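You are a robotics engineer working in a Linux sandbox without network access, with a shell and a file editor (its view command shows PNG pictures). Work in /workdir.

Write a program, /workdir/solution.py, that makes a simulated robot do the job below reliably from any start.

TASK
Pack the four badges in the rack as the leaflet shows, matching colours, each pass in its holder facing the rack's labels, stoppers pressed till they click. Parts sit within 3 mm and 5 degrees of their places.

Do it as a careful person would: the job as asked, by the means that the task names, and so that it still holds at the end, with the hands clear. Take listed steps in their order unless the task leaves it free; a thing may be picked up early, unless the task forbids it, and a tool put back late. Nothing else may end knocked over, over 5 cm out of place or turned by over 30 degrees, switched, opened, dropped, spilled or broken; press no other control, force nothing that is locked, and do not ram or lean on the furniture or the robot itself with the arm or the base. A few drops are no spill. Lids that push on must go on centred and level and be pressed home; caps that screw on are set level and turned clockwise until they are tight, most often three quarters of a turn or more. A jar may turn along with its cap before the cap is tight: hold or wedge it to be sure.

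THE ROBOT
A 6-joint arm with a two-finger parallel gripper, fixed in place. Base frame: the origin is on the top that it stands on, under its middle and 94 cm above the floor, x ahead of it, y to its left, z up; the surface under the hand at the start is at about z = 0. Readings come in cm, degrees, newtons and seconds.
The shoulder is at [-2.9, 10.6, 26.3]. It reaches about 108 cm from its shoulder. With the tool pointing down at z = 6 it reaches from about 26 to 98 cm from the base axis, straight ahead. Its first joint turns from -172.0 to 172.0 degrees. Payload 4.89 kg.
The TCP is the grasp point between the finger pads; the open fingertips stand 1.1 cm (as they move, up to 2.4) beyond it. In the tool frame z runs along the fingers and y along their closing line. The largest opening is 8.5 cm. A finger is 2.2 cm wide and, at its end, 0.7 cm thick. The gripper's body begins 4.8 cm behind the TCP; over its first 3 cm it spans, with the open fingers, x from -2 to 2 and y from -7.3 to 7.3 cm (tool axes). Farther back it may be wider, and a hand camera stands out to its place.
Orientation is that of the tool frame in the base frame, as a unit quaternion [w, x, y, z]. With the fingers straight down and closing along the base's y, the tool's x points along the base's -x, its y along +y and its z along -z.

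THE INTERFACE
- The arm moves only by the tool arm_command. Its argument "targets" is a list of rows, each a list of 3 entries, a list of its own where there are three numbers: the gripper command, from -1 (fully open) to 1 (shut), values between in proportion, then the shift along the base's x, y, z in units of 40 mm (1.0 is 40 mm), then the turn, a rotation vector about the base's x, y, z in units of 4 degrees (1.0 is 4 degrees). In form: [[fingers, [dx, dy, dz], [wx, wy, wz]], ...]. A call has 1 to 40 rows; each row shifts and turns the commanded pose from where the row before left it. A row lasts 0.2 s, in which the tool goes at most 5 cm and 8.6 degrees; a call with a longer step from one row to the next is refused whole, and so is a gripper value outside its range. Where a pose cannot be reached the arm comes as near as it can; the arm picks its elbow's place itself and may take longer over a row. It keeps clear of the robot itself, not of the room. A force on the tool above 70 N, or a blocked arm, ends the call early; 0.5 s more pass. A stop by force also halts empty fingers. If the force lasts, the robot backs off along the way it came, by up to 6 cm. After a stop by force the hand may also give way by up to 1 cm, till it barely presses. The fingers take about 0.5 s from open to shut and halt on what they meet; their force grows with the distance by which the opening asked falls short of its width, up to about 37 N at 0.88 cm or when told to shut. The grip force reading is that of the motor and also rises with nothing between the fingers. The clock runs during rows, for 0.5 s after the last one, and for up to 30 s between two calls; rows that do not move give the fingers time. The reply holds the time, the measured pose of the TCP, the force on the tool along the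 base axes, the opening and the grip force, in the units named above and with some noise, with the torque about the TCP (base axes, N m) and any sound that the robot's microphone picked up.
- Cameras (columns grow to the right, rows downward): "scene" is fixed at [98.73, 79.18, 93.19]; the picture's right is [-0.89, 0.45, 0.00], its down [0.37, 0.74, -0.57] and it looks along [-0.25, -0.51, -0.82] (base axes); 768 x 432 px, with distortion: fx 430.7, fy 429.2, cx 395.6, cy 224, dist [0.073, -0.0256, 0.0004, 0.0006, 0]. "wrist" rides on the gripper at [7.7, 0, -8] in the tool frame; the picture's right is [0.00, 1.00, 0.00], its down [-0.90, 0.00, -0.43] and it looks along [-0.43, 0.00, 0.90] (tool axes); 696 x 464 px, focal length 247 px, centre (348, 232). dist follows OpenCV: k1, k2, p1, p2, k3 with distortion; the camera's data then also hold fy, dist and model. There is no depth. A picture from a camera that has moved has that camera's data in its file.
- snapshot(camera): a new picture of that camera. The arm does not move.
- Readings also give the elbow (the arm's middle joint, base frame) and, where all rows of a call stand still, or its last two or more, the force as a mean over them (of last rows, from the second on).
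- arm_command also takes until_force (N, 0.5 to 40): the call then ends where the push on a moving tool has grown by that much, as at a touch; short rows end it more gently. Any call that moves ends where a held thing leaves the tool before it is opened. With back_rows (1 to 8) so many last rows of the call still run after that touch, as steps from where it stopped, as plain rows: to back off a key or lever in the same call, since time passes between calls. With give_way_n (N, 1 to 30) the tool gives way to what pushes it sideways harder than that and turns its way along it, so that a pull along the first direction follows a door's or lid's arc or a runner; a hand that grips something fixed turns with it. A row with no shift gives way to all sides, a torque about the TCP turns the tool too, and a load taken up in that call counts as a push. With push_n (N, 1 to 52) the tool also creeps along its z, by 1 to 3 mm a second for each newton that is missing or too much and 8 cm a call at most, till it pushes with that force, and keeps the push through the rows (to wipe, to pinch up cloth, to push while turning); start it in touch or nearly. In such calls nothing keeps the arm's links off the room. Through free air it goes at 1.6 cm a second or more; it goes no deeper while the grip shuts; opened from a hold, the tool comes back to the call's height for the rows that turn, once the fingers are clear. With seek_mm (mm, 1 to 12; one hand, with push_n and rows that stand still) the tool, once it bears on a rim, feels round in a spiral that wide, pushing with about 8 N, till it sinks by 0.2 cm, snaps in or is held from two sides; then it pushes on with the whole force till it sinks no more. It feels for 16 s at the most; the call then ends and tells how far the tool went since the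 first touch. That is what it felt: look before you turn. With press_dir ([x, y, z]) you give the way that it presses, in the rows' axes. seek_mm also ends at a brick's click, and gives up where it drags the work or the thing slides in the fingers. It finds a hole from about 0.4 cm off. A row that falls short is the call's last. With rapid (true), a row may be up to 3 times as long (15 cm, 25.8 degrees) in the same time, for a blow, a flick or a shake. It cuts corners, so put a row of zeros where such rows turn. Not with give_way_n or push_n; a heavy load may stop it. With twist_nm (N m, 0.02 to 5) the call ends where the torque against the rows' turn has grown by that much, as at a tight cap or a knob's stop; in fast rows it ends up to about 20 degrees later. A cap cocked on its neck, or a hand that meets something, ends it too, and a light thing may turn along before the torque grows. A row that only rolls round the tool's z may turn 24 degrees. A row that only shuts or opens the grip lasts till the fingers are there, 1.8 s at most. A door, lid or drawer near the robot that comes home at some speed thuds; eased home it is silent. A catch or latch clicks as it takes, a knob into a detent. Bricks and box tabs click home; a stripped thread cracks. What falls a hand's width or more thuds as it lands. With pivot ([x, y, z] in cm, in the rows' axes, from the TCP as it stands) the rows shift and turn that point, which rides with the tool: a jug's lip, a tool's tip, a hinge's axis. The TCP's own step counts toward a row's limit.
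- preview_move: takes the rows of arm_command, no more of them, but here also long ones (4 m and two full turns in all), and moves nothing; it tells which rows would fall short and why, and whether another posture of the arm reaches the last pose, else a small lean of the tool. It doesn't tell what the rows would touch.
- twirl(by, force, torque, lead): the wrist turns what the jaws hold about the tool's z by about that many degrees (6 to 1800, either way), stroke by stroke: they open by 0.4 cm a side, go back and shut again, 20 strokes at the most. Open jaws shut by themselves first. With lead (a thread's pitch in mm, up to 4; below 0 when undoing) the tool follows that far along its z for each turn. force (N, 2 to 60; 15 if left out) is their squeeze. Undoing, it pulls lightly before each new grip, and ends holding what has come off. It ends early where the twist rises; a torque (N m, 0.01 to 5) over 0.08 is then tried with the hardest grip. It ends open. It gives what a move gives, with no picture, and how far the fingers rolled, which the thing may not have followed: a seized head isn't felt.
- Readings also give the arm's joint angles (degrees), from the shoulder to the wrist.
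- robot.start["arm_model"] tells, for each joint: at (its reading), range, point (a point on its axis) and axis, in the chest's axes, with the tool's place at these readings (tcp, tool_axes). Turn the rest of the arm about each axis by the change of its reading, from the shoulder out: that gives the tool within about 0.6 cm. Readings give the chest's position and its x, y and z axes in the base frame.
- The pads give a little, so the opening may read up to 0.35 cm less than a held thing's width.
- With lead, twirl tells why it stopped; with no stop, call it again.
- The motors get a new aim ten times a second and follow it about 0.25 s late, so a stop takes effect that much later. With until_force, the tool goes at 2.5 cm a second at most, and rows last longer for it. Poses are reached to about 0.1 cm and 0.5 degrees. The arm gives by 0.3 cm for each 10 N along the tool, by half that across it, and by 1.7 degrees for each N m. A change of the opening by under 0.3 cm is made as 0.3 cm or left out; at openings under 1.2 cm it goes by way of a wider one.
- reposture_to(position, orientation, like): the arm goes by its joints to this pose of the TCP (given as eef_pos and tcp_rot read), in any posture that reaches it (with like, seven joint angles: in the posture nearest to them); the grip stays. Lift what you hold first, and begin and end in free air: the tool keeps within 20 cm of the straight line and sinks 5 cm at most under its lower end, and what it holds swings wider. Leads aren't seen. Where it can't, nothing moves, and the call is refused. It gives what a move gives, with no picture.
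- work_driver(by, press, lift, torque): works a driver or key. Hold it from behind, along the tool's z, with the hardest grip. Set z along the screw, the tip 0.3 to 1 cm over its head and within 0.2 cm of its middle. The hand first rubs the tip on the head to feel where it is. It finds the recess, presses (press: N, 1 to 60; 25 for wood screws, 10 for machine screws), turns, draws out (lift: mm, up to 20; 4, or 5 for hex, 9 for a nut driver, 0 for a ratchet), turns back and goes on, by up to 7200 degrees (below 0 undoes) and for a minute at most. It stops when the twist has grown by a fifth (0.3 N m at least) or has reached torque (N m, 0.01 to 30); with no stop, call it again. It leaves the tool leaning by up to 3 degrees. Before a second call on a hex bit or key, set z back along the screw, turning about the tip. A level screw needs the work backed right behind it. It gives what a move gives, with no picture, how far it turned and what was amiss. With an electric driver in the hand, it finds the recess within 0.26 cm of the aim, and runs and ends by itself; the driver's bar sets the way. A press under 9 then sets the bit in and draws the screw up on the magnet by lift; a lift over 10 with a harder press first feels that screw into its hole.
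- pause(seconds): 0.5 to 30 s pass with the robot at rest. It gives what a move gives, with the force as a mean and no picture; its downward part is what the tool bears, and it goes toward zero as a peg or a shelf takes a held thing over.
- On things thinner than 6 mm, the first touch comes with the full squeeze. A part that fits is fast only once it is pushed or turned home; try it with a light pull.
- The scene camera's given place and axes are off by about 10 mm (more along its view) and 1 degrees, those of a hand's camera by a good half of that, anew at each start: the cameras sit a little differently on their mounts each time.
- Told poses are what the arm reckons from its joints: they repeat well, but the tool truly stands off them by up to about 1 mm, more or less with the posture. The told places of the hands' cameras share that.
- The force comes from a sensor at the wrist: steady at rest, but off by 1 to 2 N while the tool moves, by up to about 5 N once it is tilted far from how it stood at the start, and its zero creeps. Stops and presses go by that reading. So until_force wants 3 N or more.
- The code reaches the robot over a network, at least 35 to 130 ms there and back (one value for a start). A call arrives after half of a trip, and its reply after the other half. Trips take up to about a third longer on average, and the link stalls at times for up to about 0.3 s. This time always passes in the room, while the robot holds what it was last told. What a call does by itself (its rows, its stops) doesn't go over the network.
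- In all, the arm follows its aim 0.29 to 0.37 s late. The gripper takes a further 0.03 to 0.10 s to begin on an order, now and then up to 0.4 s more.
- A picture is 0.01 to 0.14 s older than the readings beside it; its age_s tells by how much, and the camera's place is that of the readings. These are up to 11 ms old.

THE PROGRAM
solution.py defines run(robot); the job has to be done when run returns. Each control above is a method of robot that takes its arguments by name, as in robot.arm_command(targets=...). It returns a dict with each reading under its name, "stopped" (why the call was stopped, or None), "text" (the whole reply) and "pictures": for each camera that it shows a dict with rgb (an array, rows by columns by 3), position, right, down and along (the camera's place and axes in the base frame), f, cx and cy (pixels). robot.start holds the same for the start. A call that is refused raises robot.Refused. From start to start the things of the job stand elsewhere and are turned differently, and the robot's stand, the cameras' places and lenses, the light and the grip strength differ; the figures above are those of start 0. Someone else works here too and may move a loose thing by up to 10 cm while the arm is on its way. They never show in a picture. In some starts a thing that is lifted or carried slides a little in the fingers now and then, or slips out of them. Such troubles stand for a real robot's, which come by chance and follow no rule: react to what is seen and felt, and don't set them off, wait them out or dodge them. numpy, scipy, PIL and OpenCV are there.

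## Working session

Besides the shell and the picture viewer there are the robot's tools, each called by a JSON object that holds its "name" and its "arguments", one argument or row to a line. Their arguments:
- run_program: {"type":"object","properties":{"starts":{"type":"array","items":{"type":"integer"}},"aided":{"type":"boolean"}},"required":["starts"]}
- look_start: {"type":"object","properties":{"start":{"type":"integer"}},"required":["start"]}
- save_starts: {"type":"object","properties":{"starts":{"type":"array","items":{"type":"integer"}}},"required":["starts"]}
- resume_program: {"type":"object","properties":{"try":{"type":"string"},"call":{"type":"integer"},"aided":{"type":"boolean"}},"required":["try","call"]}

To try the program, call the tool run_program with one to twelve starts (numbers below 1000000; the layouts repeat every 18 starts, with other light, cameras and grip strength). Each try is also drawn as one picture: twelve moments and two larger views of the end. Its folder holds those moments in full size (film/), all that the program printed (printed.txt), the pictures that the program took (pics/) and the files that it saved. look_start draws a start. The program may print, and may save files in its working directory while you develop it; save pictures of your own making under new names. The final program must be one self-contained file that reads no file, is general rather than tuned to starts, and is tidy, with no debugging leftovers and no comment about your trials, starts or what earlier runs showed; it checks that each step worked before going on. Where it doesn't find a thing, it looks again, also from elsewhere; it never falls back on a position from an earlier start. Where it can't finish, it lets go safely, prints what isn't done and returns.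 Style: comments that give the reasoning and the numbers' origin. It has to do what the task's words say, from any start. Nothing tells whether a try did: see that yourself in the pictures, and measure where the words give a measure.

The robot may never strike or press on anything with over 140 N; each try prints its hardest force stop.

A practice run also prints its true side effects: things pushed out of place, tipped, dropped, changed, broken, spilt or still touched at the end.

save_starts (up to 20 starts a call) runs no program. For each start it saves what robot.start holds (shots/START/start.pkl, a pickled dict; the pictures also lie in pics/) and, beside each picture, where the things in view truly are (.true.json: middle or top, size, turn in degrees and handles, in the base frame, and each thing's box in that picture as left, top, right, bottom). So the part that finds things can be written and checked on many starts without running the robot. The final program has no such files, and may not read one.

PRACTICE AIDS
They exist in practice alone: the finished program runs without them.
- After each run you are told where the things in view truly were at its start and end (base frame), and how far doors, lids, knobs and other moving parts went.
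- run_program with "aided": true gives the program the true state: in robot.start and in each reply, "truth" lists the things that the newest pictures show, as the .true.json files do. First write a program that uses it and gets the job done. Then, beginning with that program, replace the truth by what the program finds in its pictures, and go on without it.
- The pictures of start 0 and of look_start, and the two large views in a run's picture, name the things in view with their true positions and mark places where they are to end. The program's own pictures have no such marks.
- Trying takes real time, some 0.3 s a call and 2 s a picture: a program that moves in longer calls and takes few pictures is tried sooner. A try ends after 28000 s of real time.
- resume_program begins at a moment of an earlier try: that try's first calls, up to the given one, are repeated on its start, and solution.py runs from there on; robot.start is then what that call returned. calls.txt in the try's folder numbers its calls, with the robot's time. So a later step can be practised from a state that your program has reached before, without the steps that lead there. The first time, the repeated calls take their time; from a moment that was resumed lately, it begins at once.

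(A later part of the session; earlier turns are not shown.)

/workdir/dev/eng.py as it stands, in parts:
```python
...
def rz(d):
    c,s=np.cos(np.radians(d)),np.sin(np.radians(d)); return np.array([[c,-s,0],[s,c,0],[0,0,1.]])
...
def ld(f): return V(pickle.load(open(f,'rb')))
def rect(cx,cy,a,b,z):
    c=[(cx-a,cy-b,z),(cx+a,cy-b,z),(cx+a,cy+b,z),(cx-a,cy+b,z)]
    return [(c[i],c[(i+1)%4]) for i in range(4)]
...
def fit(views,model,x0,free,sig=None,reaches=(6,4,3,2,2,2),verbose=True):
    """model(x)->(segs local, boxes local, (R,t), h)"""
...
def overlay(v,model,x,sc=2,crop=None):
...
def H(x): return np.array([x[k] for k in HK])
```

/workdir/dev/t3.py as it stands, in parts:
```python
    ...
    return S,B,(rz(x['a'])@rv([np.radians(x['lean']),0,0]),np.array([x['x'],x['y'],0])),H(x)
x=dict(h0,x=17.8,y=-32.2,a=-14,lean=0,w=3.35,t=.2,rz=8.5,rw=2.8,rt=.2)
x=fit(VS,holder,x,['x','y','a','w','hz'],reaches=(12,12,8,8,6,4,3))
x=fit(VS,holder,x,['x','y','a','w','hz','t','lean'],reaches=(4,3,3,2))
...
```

View /workdir/v/a.png

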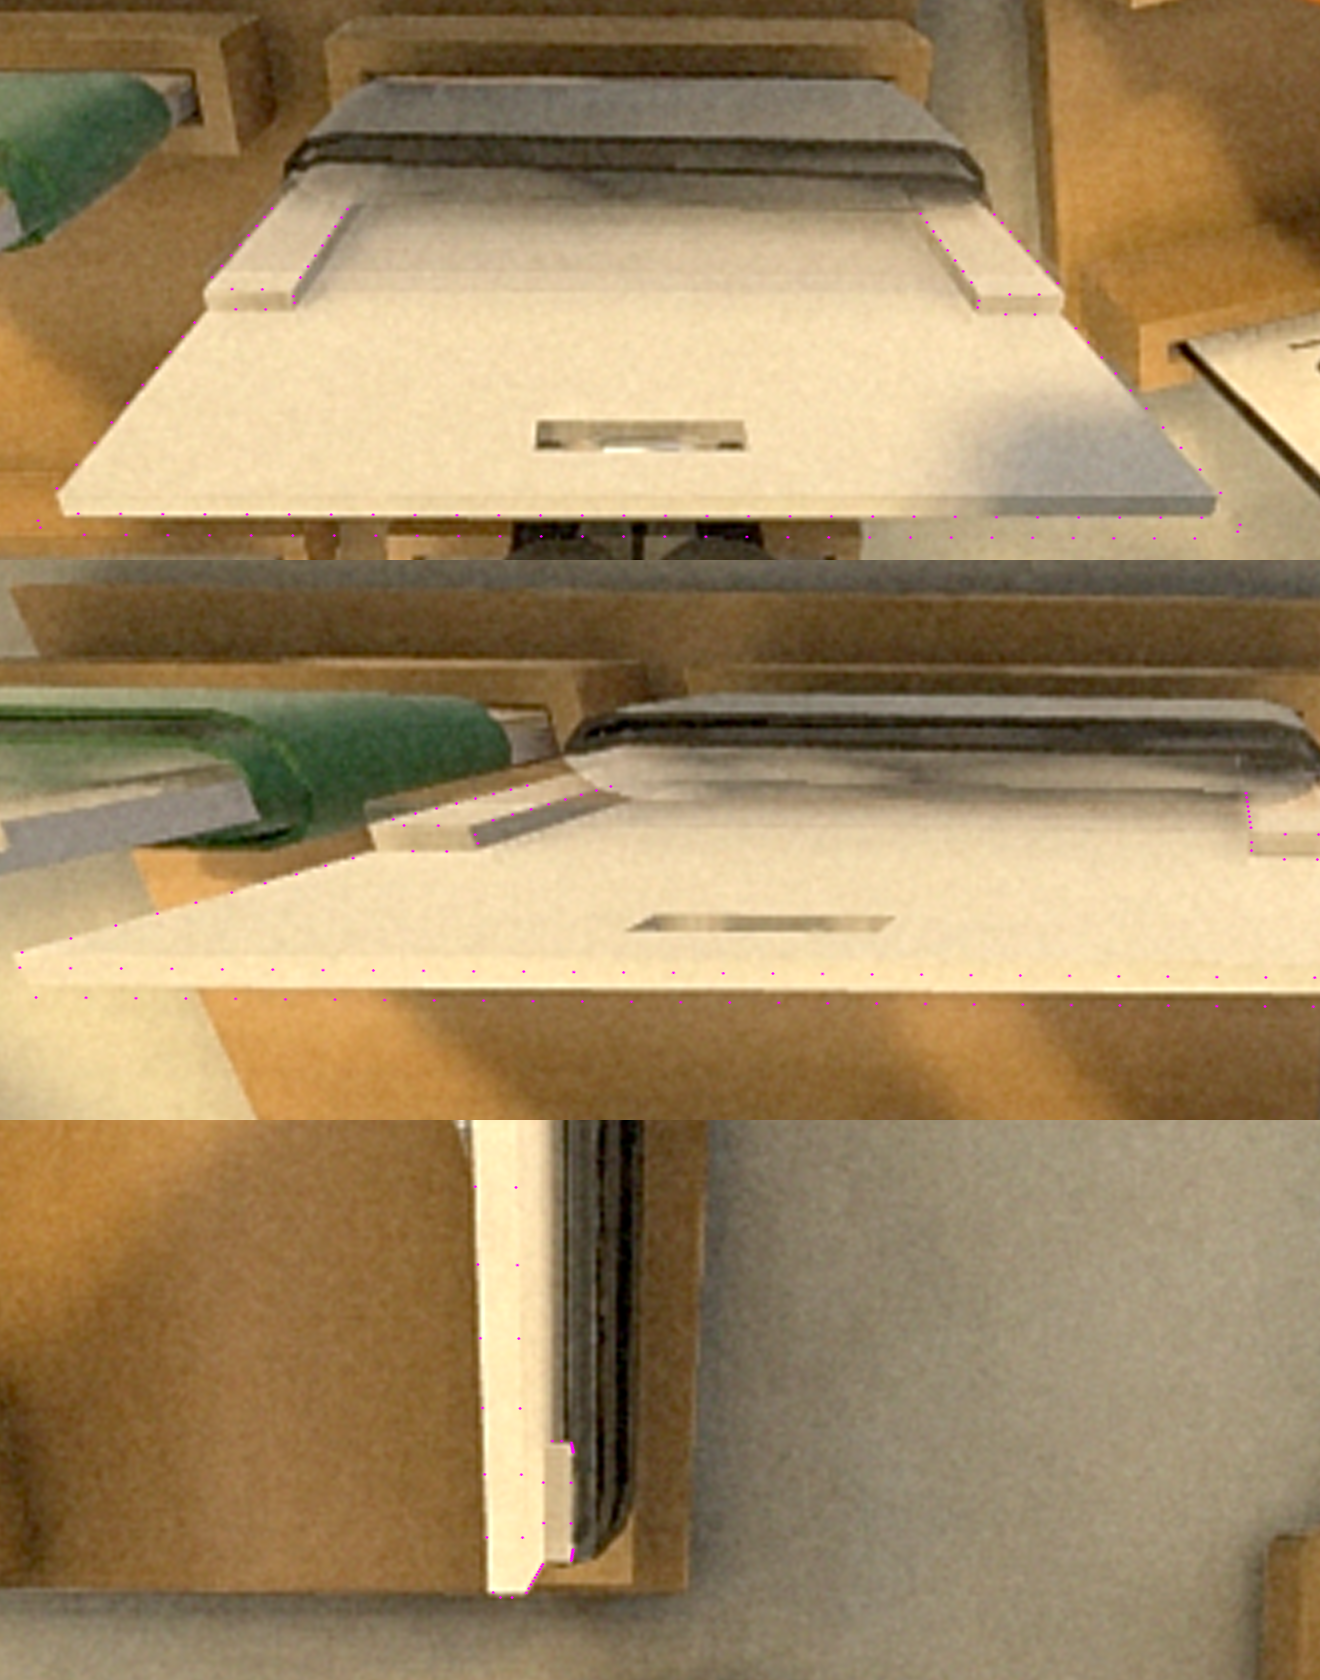

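```bash
cd /workdir/dev; sed -i 's/hz=-.1,/hz=-.8,/; s/w=3.35,t=.2,rz=8.5/w=3.5,t=.16,rz=8.6/; s/reaches=(12,12,8,8,6,4,3)/reaches=(6,6,4,4,3)/; s/x=17.8,y=-32.2,a=-14,/x=17.73,y=-32.3,a=-14.5,/' t3.py; python3 t3.py
cat > t4.py <<'EOF'
from eng import *
d5='../runs/005_start4/'
v=ld(d5+'r8.pkl')
h=dict(hx=-.51,hy=-.172,hz=-.78,ha=.283,hb=-.639,hc=-.135)
def pads(x):
    S=[]
    for s in (-1,1):
        y=s*x['y']; yo=s*(x['y']+x['t']); w=x['w']
        S+=[((w,y,x['z0']),(w,y,x['z1'])),((w,yo,x['z0']),(w,yo,x['z1'])),((-w,y,x['z0']),(-w,y,x['z1'])),((w,y,x['z1']),(-w,y,x['z1'])),((w,y,x['z1']),(w,yo,x['z1'])),((w,y,x['z0']),(w,yo,x['z0']))]
    return S,[],(v.Rt,v.pt),H(x)
x=dict(h,y=4.255,t=.7,w=1.1,z0=-2.65,z1=1.1)
cv2.imwrite('../v/b.png',overlay(v,pads,x,5,(170,240,530,390)))
EOF
python3 t4.py
```

```text
x=17.727 y=-32.305 a=-14.504 w=3.508 hz=-0.772 med 0.308
[0.32, 0.45, 0.23, 0.16, 0.39, 0.3, 0.27, 0.38, 0.45, 0.39, 0.35, 0.33]
x=17.729 y=-32.300 a=-14.462 w=3.506 hz=-0.775 t=0.177 lean=-0.015 med 0.225
[0.31, 0.24, 0.23, 0.05, 0.13, 0.19, 0.44, 0.56, 0.3, 0.23, 0.03, 0.27]
rz=8.932 med 0.324
[0.31, 0.4, 0.25, 0.06, 0.53, 0.63, 0.45, 0.62, 0.31, 0.24, 0.25, 0.29]
x=17.726 y=-32.302 a=-14.459 w=3.507 hz=-0.775 t=0.177 lean=-0.029 rz=9.008 rw=2.782 rt=0.183 med 0.264
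[0.32, 0.24, 0.22, 0.05, 0.18, 0.33, 0.26, 0.49, 0.3, 0.26, 0.07, 0.33]
```

View /workdir/v/b.png

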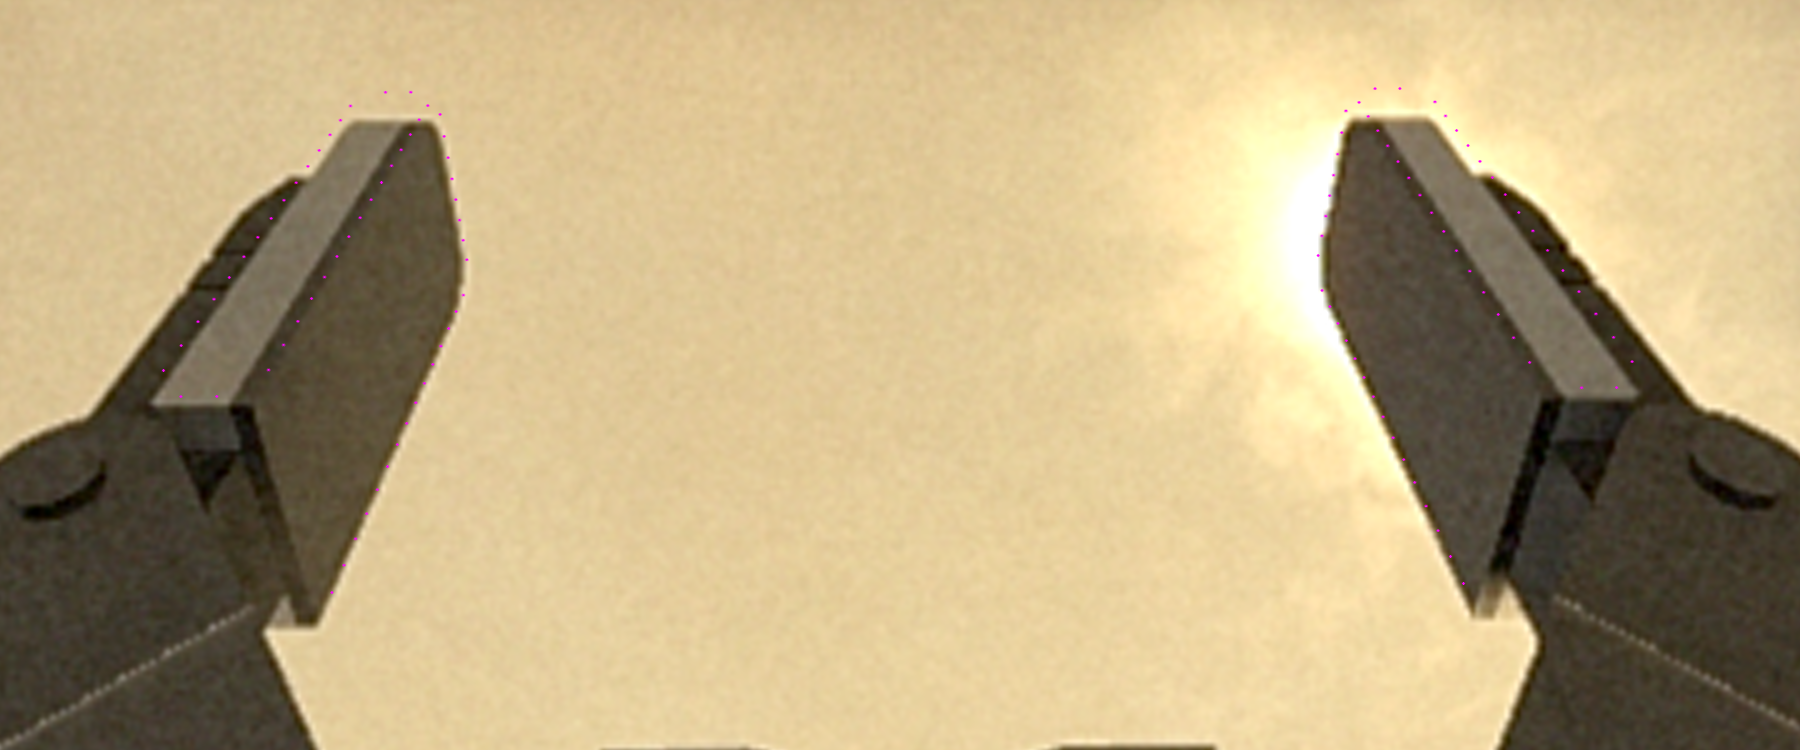

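```bash
cd /workdir/dev; cat > t5.py <<'EOF'
from eng import *
import sys
d4='../runs/004_start4/'; d5='../runs/005_start4/'
h0=dict(hx=-.51,hy=-.172,hz=-.775,ha=.283,hb=-.639,hc=-.135)
def pocket(cx,cy,x,S,B):
    a,b,z=x['ol'],x['ow'],x['oz']; il,iw=x['il'],x['iw']
    S+=rect(cx,cy,a,b,z)+rect(cx,cy,il,iw,x['iz'])
    for lo,hi in [((-a,-b,0),(a,-iw,x['iz'])),((-a,iw,0),(a,b,x['iz'])),((-a,-b,0),(-il,b,x['iz'])),((il,-b,0),(a,b,x['iz']))]: B.append((np.add(lo,(cx,cy,0)),np.add(hi,(cx,cy,0))))
def rack(x):
    S=rect(0,0,x['bl'],x['bw'],x['bz'])+rect(0,0,x['bl'],x['bw'],0); B=[((-x['bl'],-x['bw'],-1),(x['bl'],x['bw'],x['bz']))]
    for k in range(4):
        c=(k-1.5)*x['pitch']; pocket(c,0,x,S,B)
        S+=rect(c,(x['l0']+x['l1'])/2,x['ll'],(x['l1']-x['l0'])/2,x['lz'])
        S+=[((c-x['fl'],x['ow'],z),(c+x['fl'],x['ow'],z)) for z in (x['f0'],x['f1'])]+[((c+s*x['fl'],x['ow'],x['f0']),(c+s*x['fl'],x['ow'],x['f1'])) for s in (-1,1)]
    return S,B,(rz(x['a']),np.array([x['x'],x['y'],0])),H(x)
if __name__=='__main__':
  VS=[ld(d5+f'r{i}.pkl') for i in range(13)]+[ld(d4+f'{i}.pkl') for i in 'rack0 rack1 rack2 stop1 pass1'.split()]+[ld(d5+f'h{i}.pkl') for i in (4,5,6,7)]
  x=dict(h0,x=44.957,y=-19.878,a=0,bl=21,bw=3.1,bz=1.,pitch=10.4,ol=4.9,ow=1.74,oz=4,il=4.25,iw=1.1,iz=3.75,ll=4,l0=1.9,l1=3.0,lz=1.,fl=4,f0=1.4,f1=3.6)
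  x=fit(VS,rack,x,'bl bw bz ll l0 l1 lz fl f0 f1'.split(),reaches=(5,4,4,3,3))
  x=fit(VS,rack,x,[k for k in x if k!='hz'],reaches=(3,2,2,2))
  cv2.imwrite('../v/a.png',np.vstack([overlay(VS[14],rack,x,3.5,(100,180,616,300)),overlay(VS[-1],rack,x,3.5,(180,70,696,300))]))
EOF
python3 t5.py
```

```text
bl=21.167 bw=3.160 bz=1.076 ll=3.987 l0=1.874 l1=2.986 lz=1.218 fl=4.014 f0=1.607 f1=3.679 med 0.314
[0.37, 0.3, 0.28, 0.3, 0.31, 0.37, 0.34, 0.27, 0.38, 0.35, 0.32, 0.25, 0.36, 0.24, 0.33, 0.33, 0.32, 0.26, 0.44, 0.33, 0.38, 0.3]
hx=-0.517 hy=-0.179 ha=0.259 hb=-0.655 hc=-0.139 x=44.965 y=-19.877 a=0.003 bl=21.178 bw=3.173 bz=1.069 pitch=10.394 ol=4.888 ow=1.743 oz=3.982 il=4.248 iw=1.102 iz=3.748 ll=3.984 l0=1.905 l1=2.986 lz=1.229 fl=4.018 f0=1.600 f1=3.710 med 0.27
[0.36, 0.28, 0.21, 0.32, 0.29, 0.32, 0.32, 0.26, 0.3, 0.3, 0.34, 0.18, 0.25, 0.19, 0.2, 0.29, 0.16, 0.2, 0.41, 0.19, 0.29, 0.29]
```

View /workdir/v/a.png

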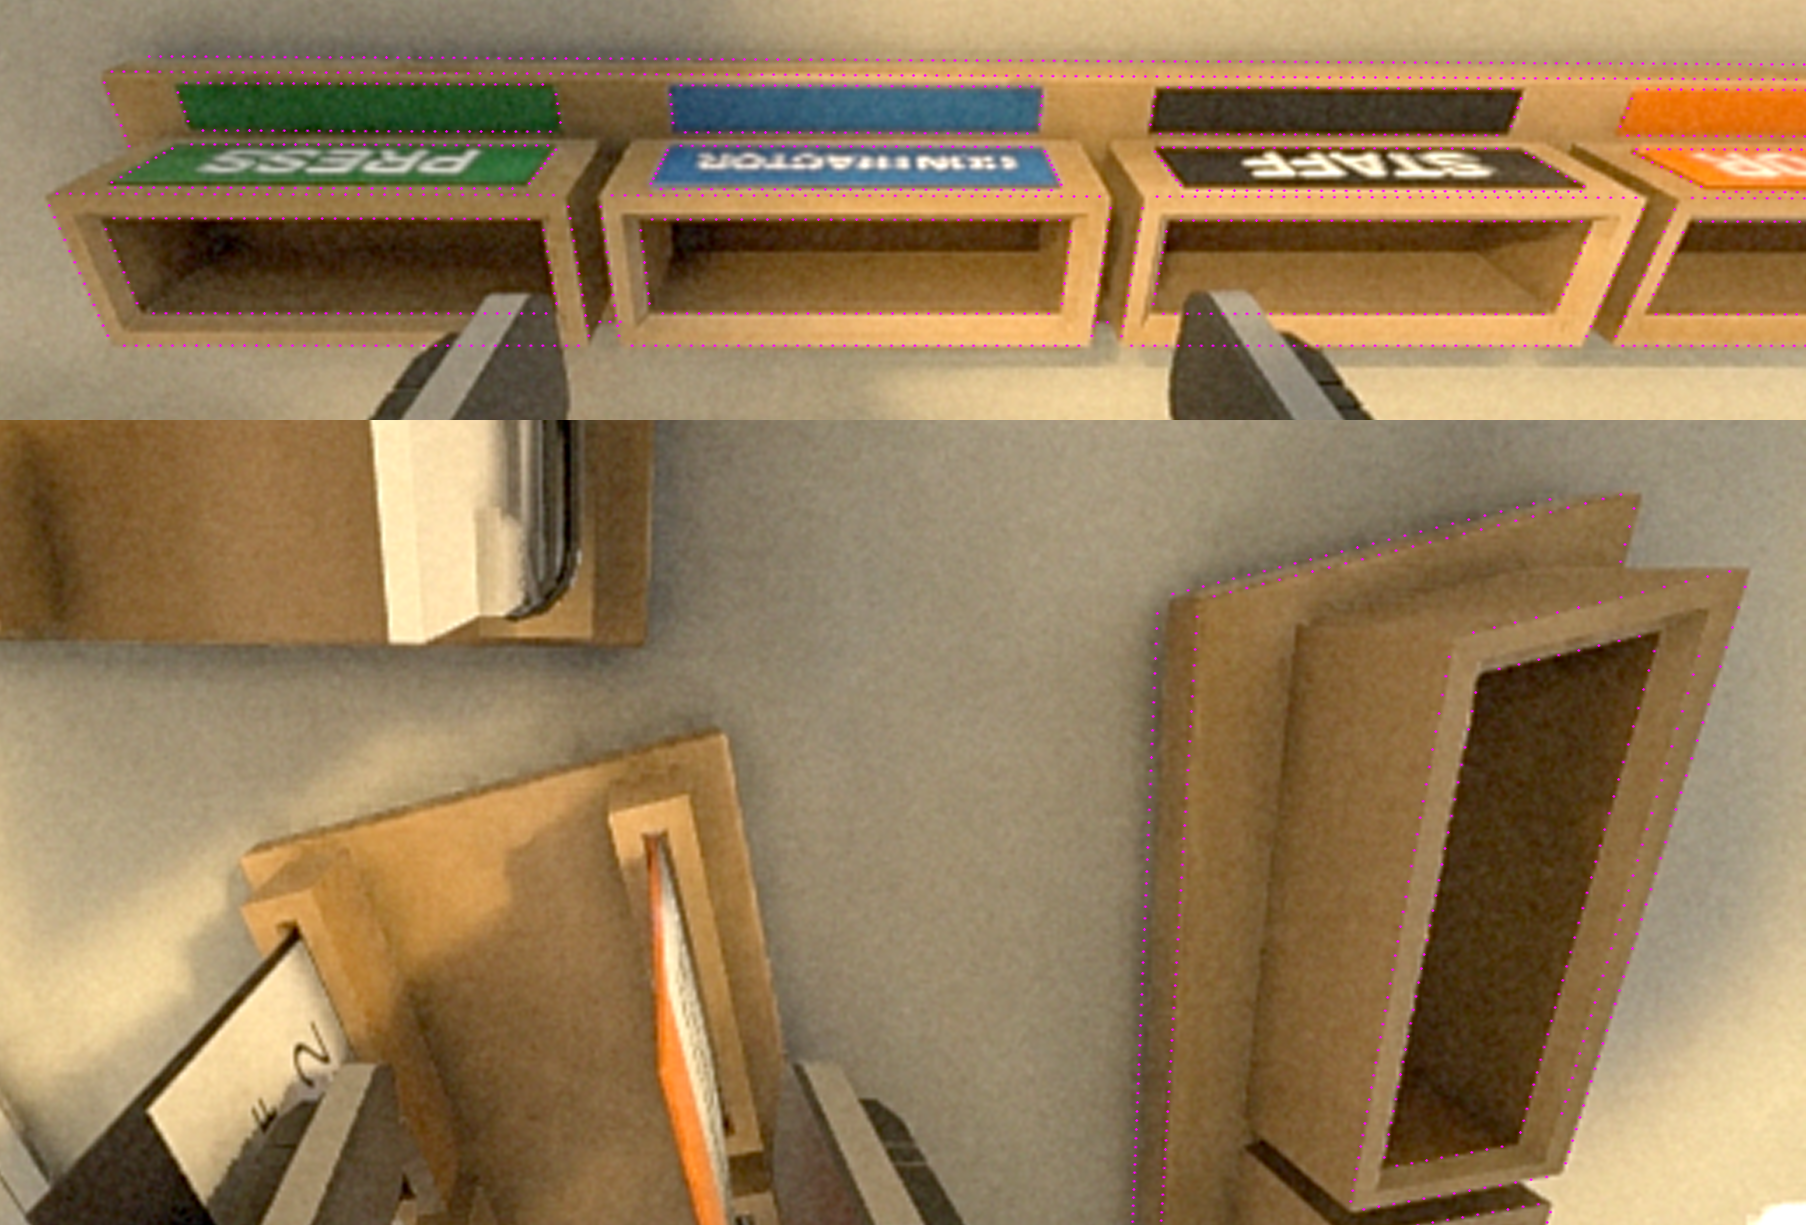

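```bash
cd /workdir/dev; cat > t6.py <<'EOF'
from eng import *
from t5 import pocket
d4='../runs/004_start4/'; d5='../runs/005_start4/'
h0=dict(hx=-.517,hy=-.179,hz=-.79,ha=.259,hb=-.655,hc=-.139)
def stand(x):
    S=rect(0,0,x['bl'],x['bw'],x['bz']); B=[((-x['bl'],-x['bw'],-1),(x['bl'],x['bw'],x['bz']))]
    for sx in (-1,1):
      for sy in (-1,1):
        cx,cy=sx*x['px'],sy*x['py']; pocket(cx,cy,x,S,B)
        for (a,b,z0,z1) in x['occ']: B.append(((cx-a,cy-b,z0),(cx+a,cy+b,z1)))
    return S,B,(rz(x['a']),np.array([x['x'],x['y'],0])),H(x)
out=[]
VS=[ld(d4+f'{i}.pkl') for i in 'sl0 sl1 sl2'.split()]+[ld(d5+f'r{i}.pkl') for i in (0,2,7,8)]
x=dict(h0,x=85.8,y=-15.8,a=-23,bl=10.6,bw=6,bz=1.,px=5.3,py=3.8,ol=4.85,ow=1.7,oz=3,il=4.3,iw=1.15,iz=3,occ=[])
x=fit(VS,stand,x,'x y a bl bw ol ow oz'.split(),reaches=(5,5,4,4,3))
x['iz']=x['oz']
x=fit(VS,stand,x,'x y a bl bw ol ow oz il iw iz px py'.split(),reaches=(3,3,2,2))
out+=[overlay(VS[1],stand,x,3,(160,120,460,340)),overlay(VS[2],stand,x,3,(260,120,560,340))]
VS=[ld(d4+f'{i}.pkl') for i in 'b0 b1 b2 b3 b4 b5'.split()]+[ld(d5+f'h{i}.pkl') for i in range(8)]
x=dict(h0,x=12.1,y=-35.1,a=-14.4,bl=9.6,bw=5.6,bz=1.,px=4.8,py=4.2,ol=4.1,ow=.8,oz=2.4,il=3.6,iw=.3,iz=2.4,occ=[(3.5,.2,0,11.4),(3.7,.65,3,7)])
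x=fit(VS,stand,x,'x y a bl bw ol ow oz'.split(),reaches=(6,5,4,4,3))
x['iz']=x['oz']
x=fit(VS,stand,x,'x y a bl bw ol ow oz il iw iz px py'.split(),reaches=(3,3,2,2))
out+=[overlay(VS[2],stand,x,3,(130,60,430,280)),overlay(VS[3],stand,x,3,(260,80,560,300))]
VS=[ld(d4+f'{i}.pkl') for i in 'b0 b1 b4 b5 pass0 pass1 rack0 rack2'.split()]+[ld(d5+f'r{i}.pkl') for i in (0,1,3,4,6,7,10,11)]
x=dict(h0,x=31.5,y=-35,a=0,bl=7.6,bw=4.3,bz=1.,px=3.8,py=3.,ol=3.3,ow=.6,oz=2.5,il=2.8,iw=.1,iz=2.5,occ=[(2.7,.2,0,9.6)])
x=fit(VS,stand,x,'x y a bl bw ol ow oz'.split(),reaches=(6,5,4,4,3))
x['iz']=x['oz']
x=fit(VS,stand,x,'x y a bl bw ol ow oz il iw iz px py'.split(),reaches=(3,3,2,2))
out+=[overlay(VS[5],stand,x,3,(160,30,460,250)),overlay(VS[1],stand,x,3,(396,100,696,320))]
cv2.imwrite('../v/a.png',np.vstack([np.hstack(out[i:i+2]) for i in (0,2,4)]))
EOF
python3 t6.py
```

```text
x=85.714 y=-15.743 a=-22.981 bl=10.324 bw=6.301 ol=4.753 ow=1.652 oz=2.761 med 0.498
[0.35, 0.51, 0.51, 0.45, 0.87, 0.81, 0.88]
x=85.774 y=-15.789 a=-23.054 bl=10.305 bw=6.305 ol=4.823 ow=1.657 oz=2.771 il=4.284 iw=1.157 iz=2.689 px=5.311 py=3.804 med 0.262
[0.31, 0.28, 0.28, 0.27, 0.16, 0.26, 0.14]
x=12.042 y=-35.076 a=-14.508 bl=9.516 bw=5.836 ol=4.109 ow=0.794 oz=2.779 med 0.454
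[0.45, 0.32, 0.47, 0.51, 0.41, 0.47, 0.61, 0.48, 0.65, 0.37, 0.21, 0.52, 0.48, 0.48]
x=12.045 y=-35.077 a=-14.483 bl=9.525 bw=5.830 ol=4.109 ow=0.799 oz=2.797 il=3.703 iw=0.300 iz=2.834 px=4.801 py=4.193 med 0.37
[0.26, 0.24, 0.42, 0.5, 0.34, 0.43, 0.46, 0.45, 0.39, 0.26, 0.2, 0.34, 0.42, 0.37]
x=31.459 y=-34.883 a=-0.046 bl=7.390 bw=4.415 ol=3.313 ow=0.602 oz=3.179 med 0.36
[0.35, 0.23, 0.3, 0.39, 0.57, 0.27, 0.53, 0.24, 0.53, 0.57, 0.69, 0.3, 0.33, 0.54, 0.33, 0.26]
x=31.457 y=-34.881 a=-0.023 bl=7.392 bw=4.379 ol=3.312 ow=0.601 oz=3.180 il=2.871 iw=0.100 iz=3.211 px=3.801 py=2.995 med 0.251
[0.32, 0.18, 0.34, 0.34, 0.26, 0.2, 0.32, 0.31, 0.24, 0.33, 0.38, 0.11, 0.23, 0.13, 0.31, 0.18]
```

View /workdir/v/a.png

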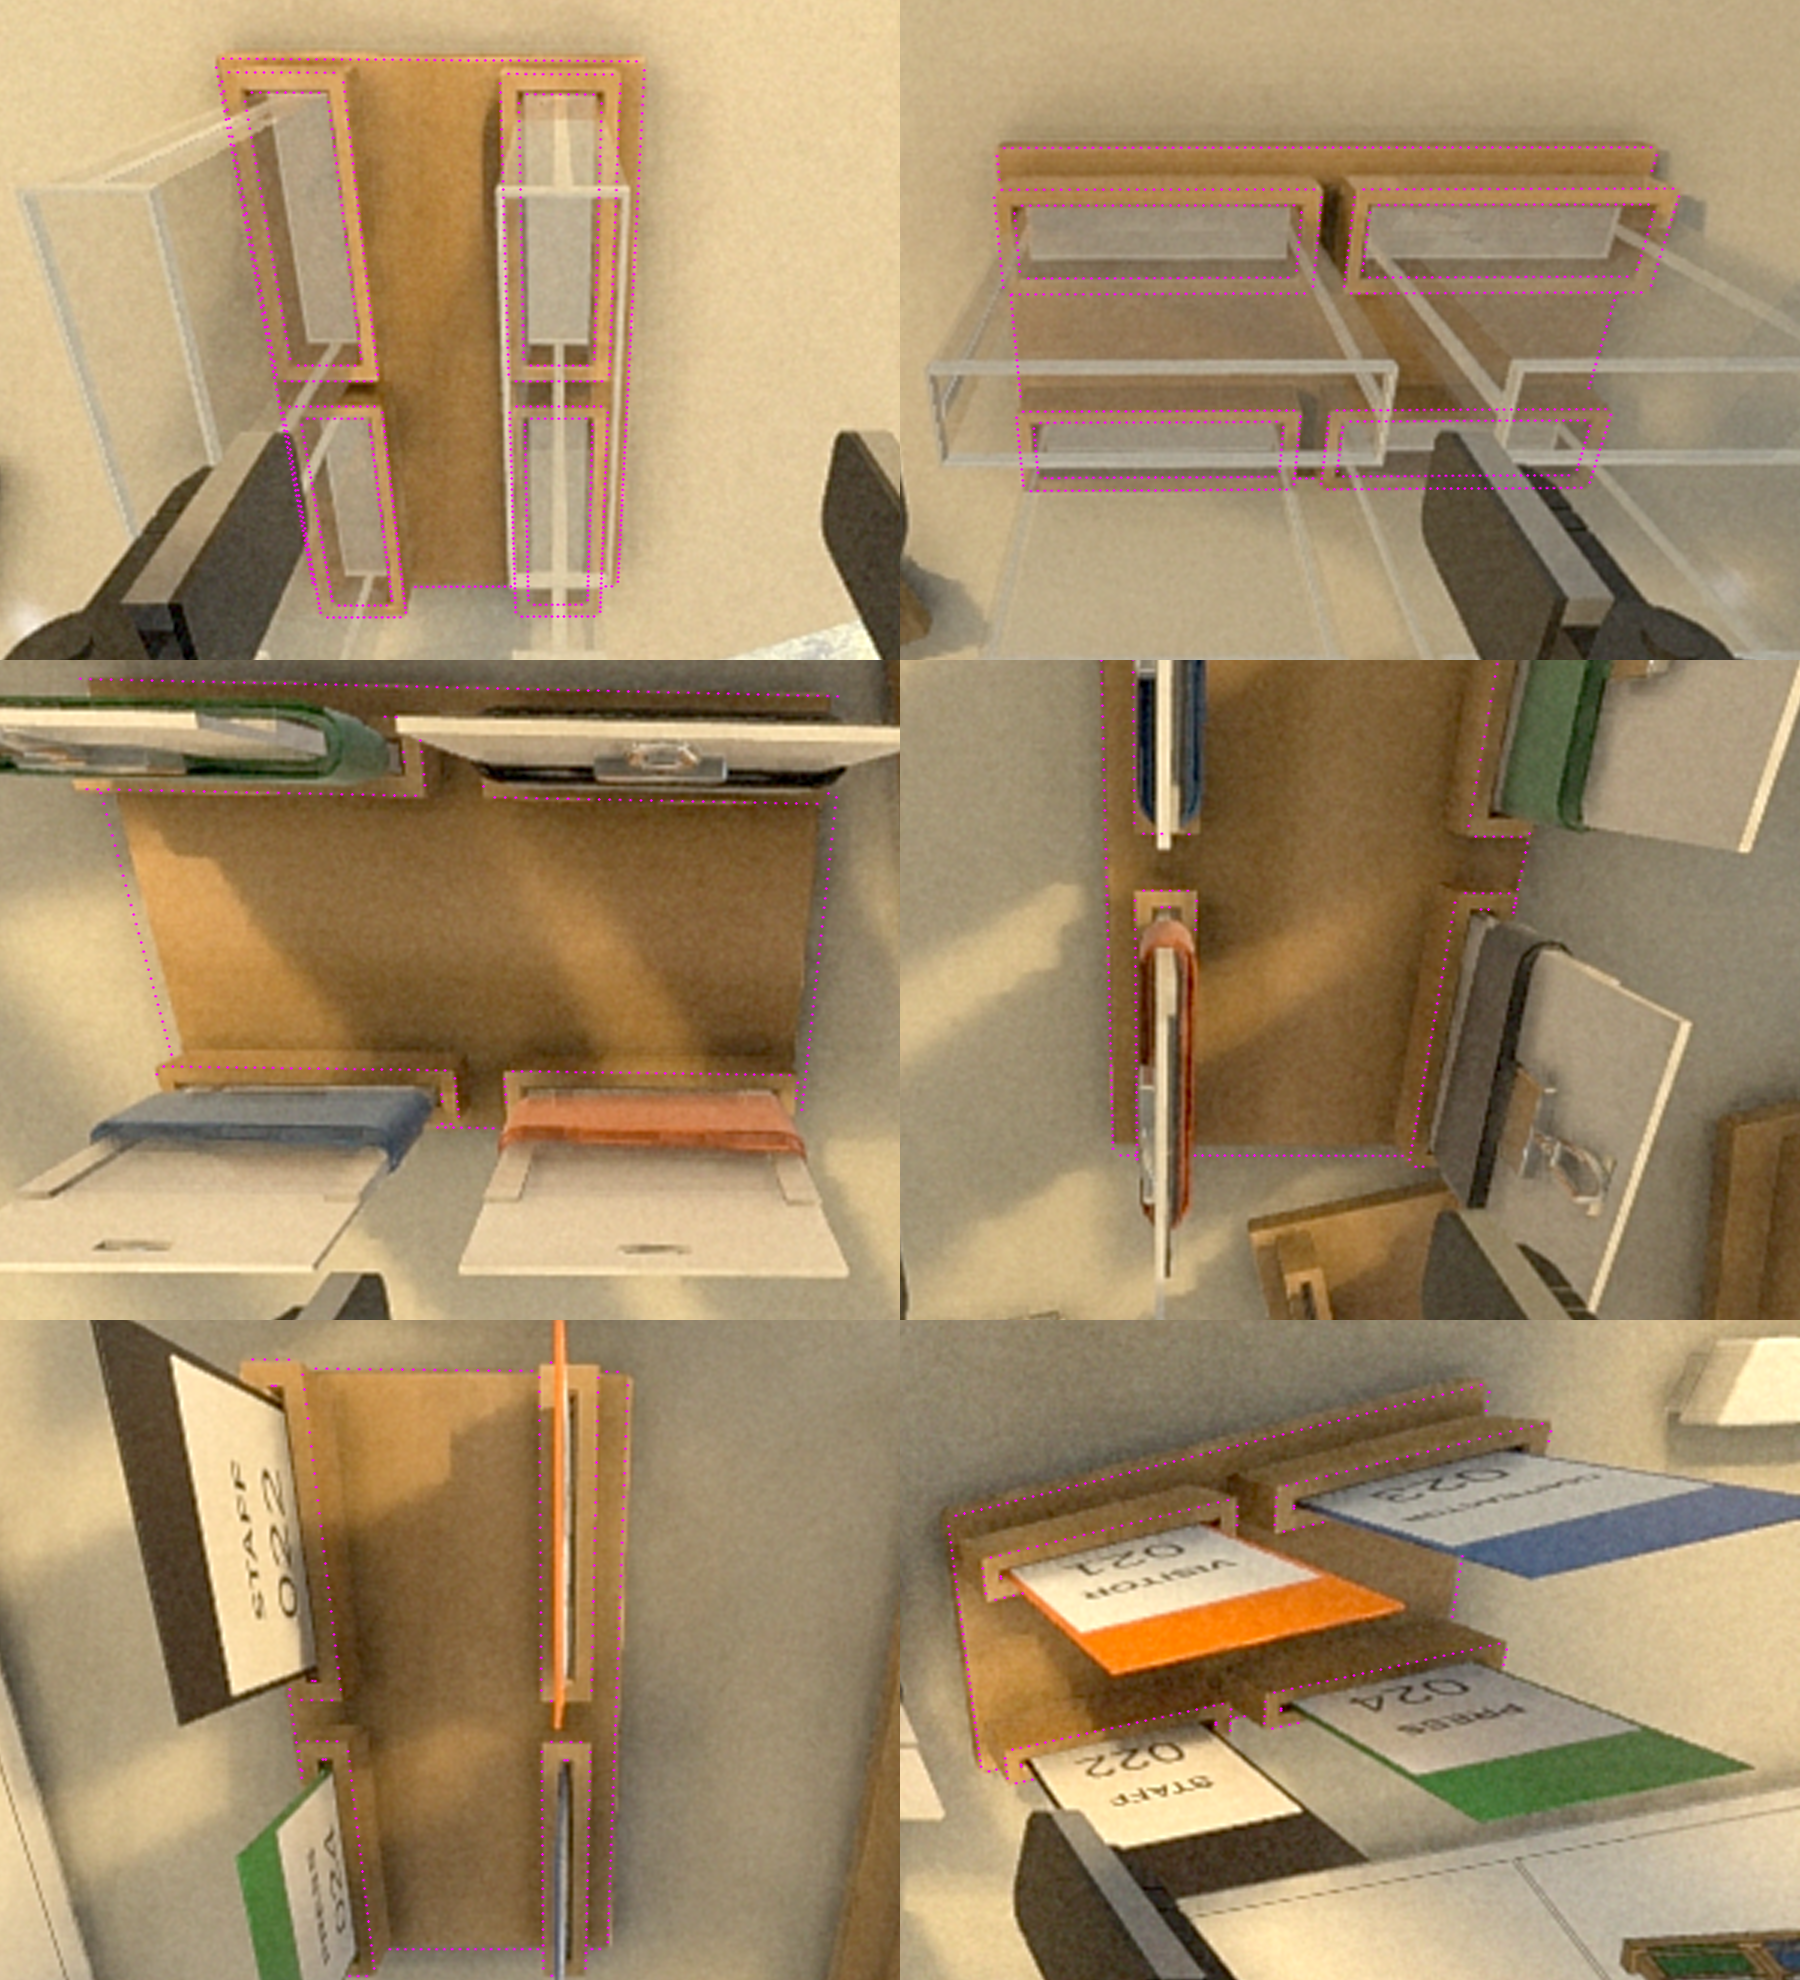

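```bash
cd /workdir && cat dev/mv.py > solution.py && cat >> solution.py <<'EOF'
_a=np.radians(25.45)
CR=np.array([[0,1,0],[-np.cos(_a),0,-np.sin(_a)],[-np.sin(_a),0,np.cos(_a)]]); CT=np.array([7.7,0,-7.96])
def fine(r):
    p=r.snapshot(camera='wrist')['pictures']['wrist']
    R=Rot.from_matrix(np.array([p['right'],p['down'],p['along']]).T@CR).as_matrix()
    return np.array(p['position'])-R@CT,R
def run(robot):
    cmd,RC=fine(robot)
    def step(d,w=(0,0,0),n=1,still=0,g=-1,tag=''):
        nonlocal cmd,RC
        d=np.array(d,float); w=np.array(w,float)
        o=robot.arm_command(targets=[[g,(d/n/4).tolist(),(w/n/4).tolist()]]*n+[[g,[0,0,0],[0,0,0]]]*still)
        cmd=cmd+d; RC=Rot.from_rotvec(w,degrees=True).as_matrix()@RC
        p,R=fine(robot)
        print(tag,d,w,'err',np.round(p-cmd,3),np.round(Rot.from_matrix(R@RC.T).as_rotvec(degrees=True),2),'read-fine',np.round(o['eef_pos']-p,2),o['wrist_force'],o['width'],o['clock'])
    step([0,0,0])
    step([30,17,-12],n=10); step([0,0,0],still=2); step([0,0,0],still=5)
    for i in range(4): step([0.05,0,0])
    for i in range(4): step([-0.05,0,0])
    for i in range(3): step([0,0.05,0])
    for i in range(3): step([0,-0.05,0])
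    for i in range(3): step([0,0,0],[0.2,0,0])
    for i in range(3): step([0,0,0],[0,0.2,0])
    for i in range(3): step([0,0,0],[0,0,0.2])
    for i in range(4): step([0,0,-1],n=3)
    step([0,0,4],[0,0,90],n=12); step([0,0,0],still=3)
    step([25,0,4],n=8); step([0,0,0],still=3)
    for i in range(3): step([0,0,-1],n=3)
    for g in (-.5,0,.4,.6,.7,.8,1):
        step([0,0,0],g=g,still=1,tag=g)
        pickle.dump(robot.snapshot(camera='wrist'),open(f'g{g}.pkl','wb'))
    print(robot.preview_move(targets=[[0,[10,0,0],[0,0,0]]]))
EOF
```

```text
(no output)
```

{"name": "run_program", "arguments": {
  "starts": [4]
}}

```text
start 4: the program ran to its end; ended at 60 s after 99 calls; force stops 0; side effects: none; picture: runs/006_start4/film.png
truly, at the start (base frame, cm): clear badge sleeve middle [92.2, -14.4, 6.8], turned 157.0 degrees; orange lanyard bundle middle [15.7, -40.4, 6.2], turned 166.0 degrees; visitor pass middle [27.7, -32.0, 5.3], turned -180.0 degrees; clear badge sleeve middle [82.4, -10.2, 6.8], turned 157.0 degrees; black lanyard bundle middle [17.8, -32.2, 6.2], turned 166.0 degrees; staff pass middle [27.7, -38.0, 5.3], turned -180.0 degrees; clear badge sleeve middle [89.2, -21.4, 6.8], turned 157.0 degrees; blue lanyard bundle middle [6.4, -38.0, 6.2], turned 166.0 degrees; contractor pass middle [35.3, -32.0, 5.3], turned -180.0 degrees; clear badge sleeve middle [79.4, -17.2, 6.8], turned 157.0 degrees; green lanyard bundle middle [8.5, -29.8, 6.2], turned 166.0 degrees; press pass middle [35.3, -37.8, 5.3], turned -180.0 degrees; sleeve stopper middle [59.7, -36.2, 0.9], turned -20.0 degrees; sleeve stopper middle [85.1, -37.8, 0.9], turned 131.0 degrees; sleeve stopper middle [72.6, -34.6, 0.9], turned 36.0 degrees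; sleeve stopper middle [48.8, -32.9, 0.9], turned -12.0 degrees
truly, at the end (base frame, cm): clear badge sleeve middle [92.2, -14.4, 6.8], turned 157.0 degrees; orange lanyard bundle middle [15.7, -40.4, 6.2], turned 166.0 degrees; visitor pass middle [27.7, -32.0, 5.3], turned -180.0 degrees; clear badge sleeve middle [82.4, -10.2, 6.8], turned 157.0 degrees; black lanyard bundle middle [17.8, -32.2, 6.2], turned 166.0 degrees; staff pass middle [27.7, -38.0, 5.3], turned -180.0 degrees; clear badge sleeve middle [89.2, -21.4, 6.8], turned 157.0 degrees; blue lanyard bundle middle [6.4, -38.0, 6.2], turned 166.0 degrees; contractor pass middle [35.3, -32.0, 5.3], turned -180.0 degrees; clear badge sleeve middle [79.4, -17.2, 6.8], turned 157.0 degrees; green lanyard bundle middle [8.5, -29.8, 6.2], turned 166.0 degrees; press pass middle [35.3, -37.8, 5.3], turned -180.0 degrees; sleeve stopper middle [59.7, -36.2, 0.9], turned -20.0 degrees; sleeve stopper middle [85.1, -37.8, 0.9], turned 131.0 degrees; sleeve stopper middle [72.6, -34.6, 0.9], turned 36.0 degrees; sleeve stopper middle [48.8, -32.9, 0.9], turned -12.0 degrees
.] err [ 0.039 -0.055  0.045] [ 0.1   0.04 -0.09] read-fine [0.09 0.01 0.01] [-0.1, 0.2, 0.2] 8.51 33.4
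 [ 0.  0. -1.] [0. 0. 0.] err [ 0.024 -0.039  0.011] [ 0.13  0.08 -0.08] read-fine [ 0.09 -0.04  0.04] [0.3, 0.0, 0.1] 8.51 34.8
 [ 0.  0. -1.] [0. 0. 0.] err [ 0.023 -0.05   0.019] [ 0.13  0.09 -0.08] read-fine [ 0.12 -0.03  0.06] [0.0, 0.0, 0.1] 8.51 36.2
 [0. 0. 4.] [ 0.  0. 90.] err [ 0.104 -0.121  0.016] [0.12 0.01 0.01] read-fine [0.02 0.04 0.02] [-0.1, -0.1, -0.3] 8.51 39.5
 [0. 0. 0.] [0. 0. 0.] err [ 0.105 -0.12   0.008] [ 0.13  0.02 -0.08] read-fine [0.01 0.04 0.02] [-0.3, 0.1, -0.3] 8.51 41.1
 [25.  0.  4.] [0. 0. 0.] err [ 0.053 -0.083  0.045] [ 0.11  0.12 -0.09] read-fine [0.01 0.07 0.02] [0.2, 0.3, 0.2] 8.51 43.5
 [0. 0. 0.] [0. 0. 0.] err [ 0.046 -0.1    0.037] [ 0.13  0.03 -0.1 ] read-fine [0.01 0.07 0.01] [0.2, 0.1, -0.3] 8.51 45.1
 [ 0.  0. -1.] [0. 0. 0.] err [ 0.037 -0.089  0.038] [ 0.13  0.02 -0.1 ] read-fine [-0.    0.06  0.02] [0.3, -0.1, 0.5] 8.51 46.5
 [ 0.  0. -1.] [0. 0. 0.] err [ 0.042 -0.09   0.017] [ 0.13  0.06 -0.1 ] read-fine [0.01 0.07 0.02] [-0.2, 0.0, 0.6] 8.51 47.9
 [ 0.  0. -1.] [0. 0. 0.] err [ 0.064 -0.1    0.048] [ 0.13  0.03 -0.09] read-fine [0.01 0.07 0.05] [-0.2, 0.1, 0.7] 8.51 49.3
-0.5 [0. 0. 0.] [0. 0. 0.] err [ 0.064 -0.09   0.048] [ 0.13  0.03 -0.09] read-fine [0.01 0.06 0.05] [0.0, 0.1, 0.7] 6.38 50.7
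0 [0. 0. 0.] [0. 0. 0.] err [ 0.064 -0.09   0.048] [ 0.13  0.03 -0.09] read-fine [0.01 0.06 0.05] [-0.1, -0.1, 0.8] 4.22 52.2
0.4 [0. 0. 0.] [0. 0. 0.] err [ 0.064 -0.09   0.048] [ 0.13  0.03 -0.09] read-fine [0.01 0.06 0.05] [-0.1, 0.0, 0.8] 2.51 53.7
0.6 [0. 0. 0.] [0. 0. 0.] err [ 0.064 -0.09   0.048] [ 0.13  0.03 -0.09] read-fine [0.01 0.06 0.05] [-0.2, 0.0, 0.6] 1.71 55.2
0.7 [0. 0. 0.] [0. 0. 0.] err [ 0.065 -0.09   0.048] [ 0.13  0.03 -0.09] read-fine [0.01 0.06 0.05] [-0.1, 0.0, 0.6] 1.33 56.7
0.8 [0. 0. 0.] [0. 0. 0.] err [ 0.064 -0.09   0.048] [ 0.13  0.03 -0.09] read-fine [0.01 0.06 0.05] [-0.1, 0.2, 0.7] 0.84 58.0
1 [0. 0. 0.] [0. 0. 0.] err [ 0.064 -0.09   0.048] [ 0.13  0.03 -0.09] read-fine [0.01 0.06 0.05] [-0.1, 0.1, 0.7] 0.0 59.3
{'stopped': None, 'text': 'would fall short: row 1 (row 1: joint 3 at its end (1 is at the shoulder); short by 32.2 cm and 0.0 degrees; no clear posture reaches the last pose from here)', 'would fall short': 'row 1 (row 1: joint 3 at its end (1 is at the shoulder); short by 32.2 cm and 0.0 degrees; no clear posture reaches the last pose from here)', 'pictures': {}}
```

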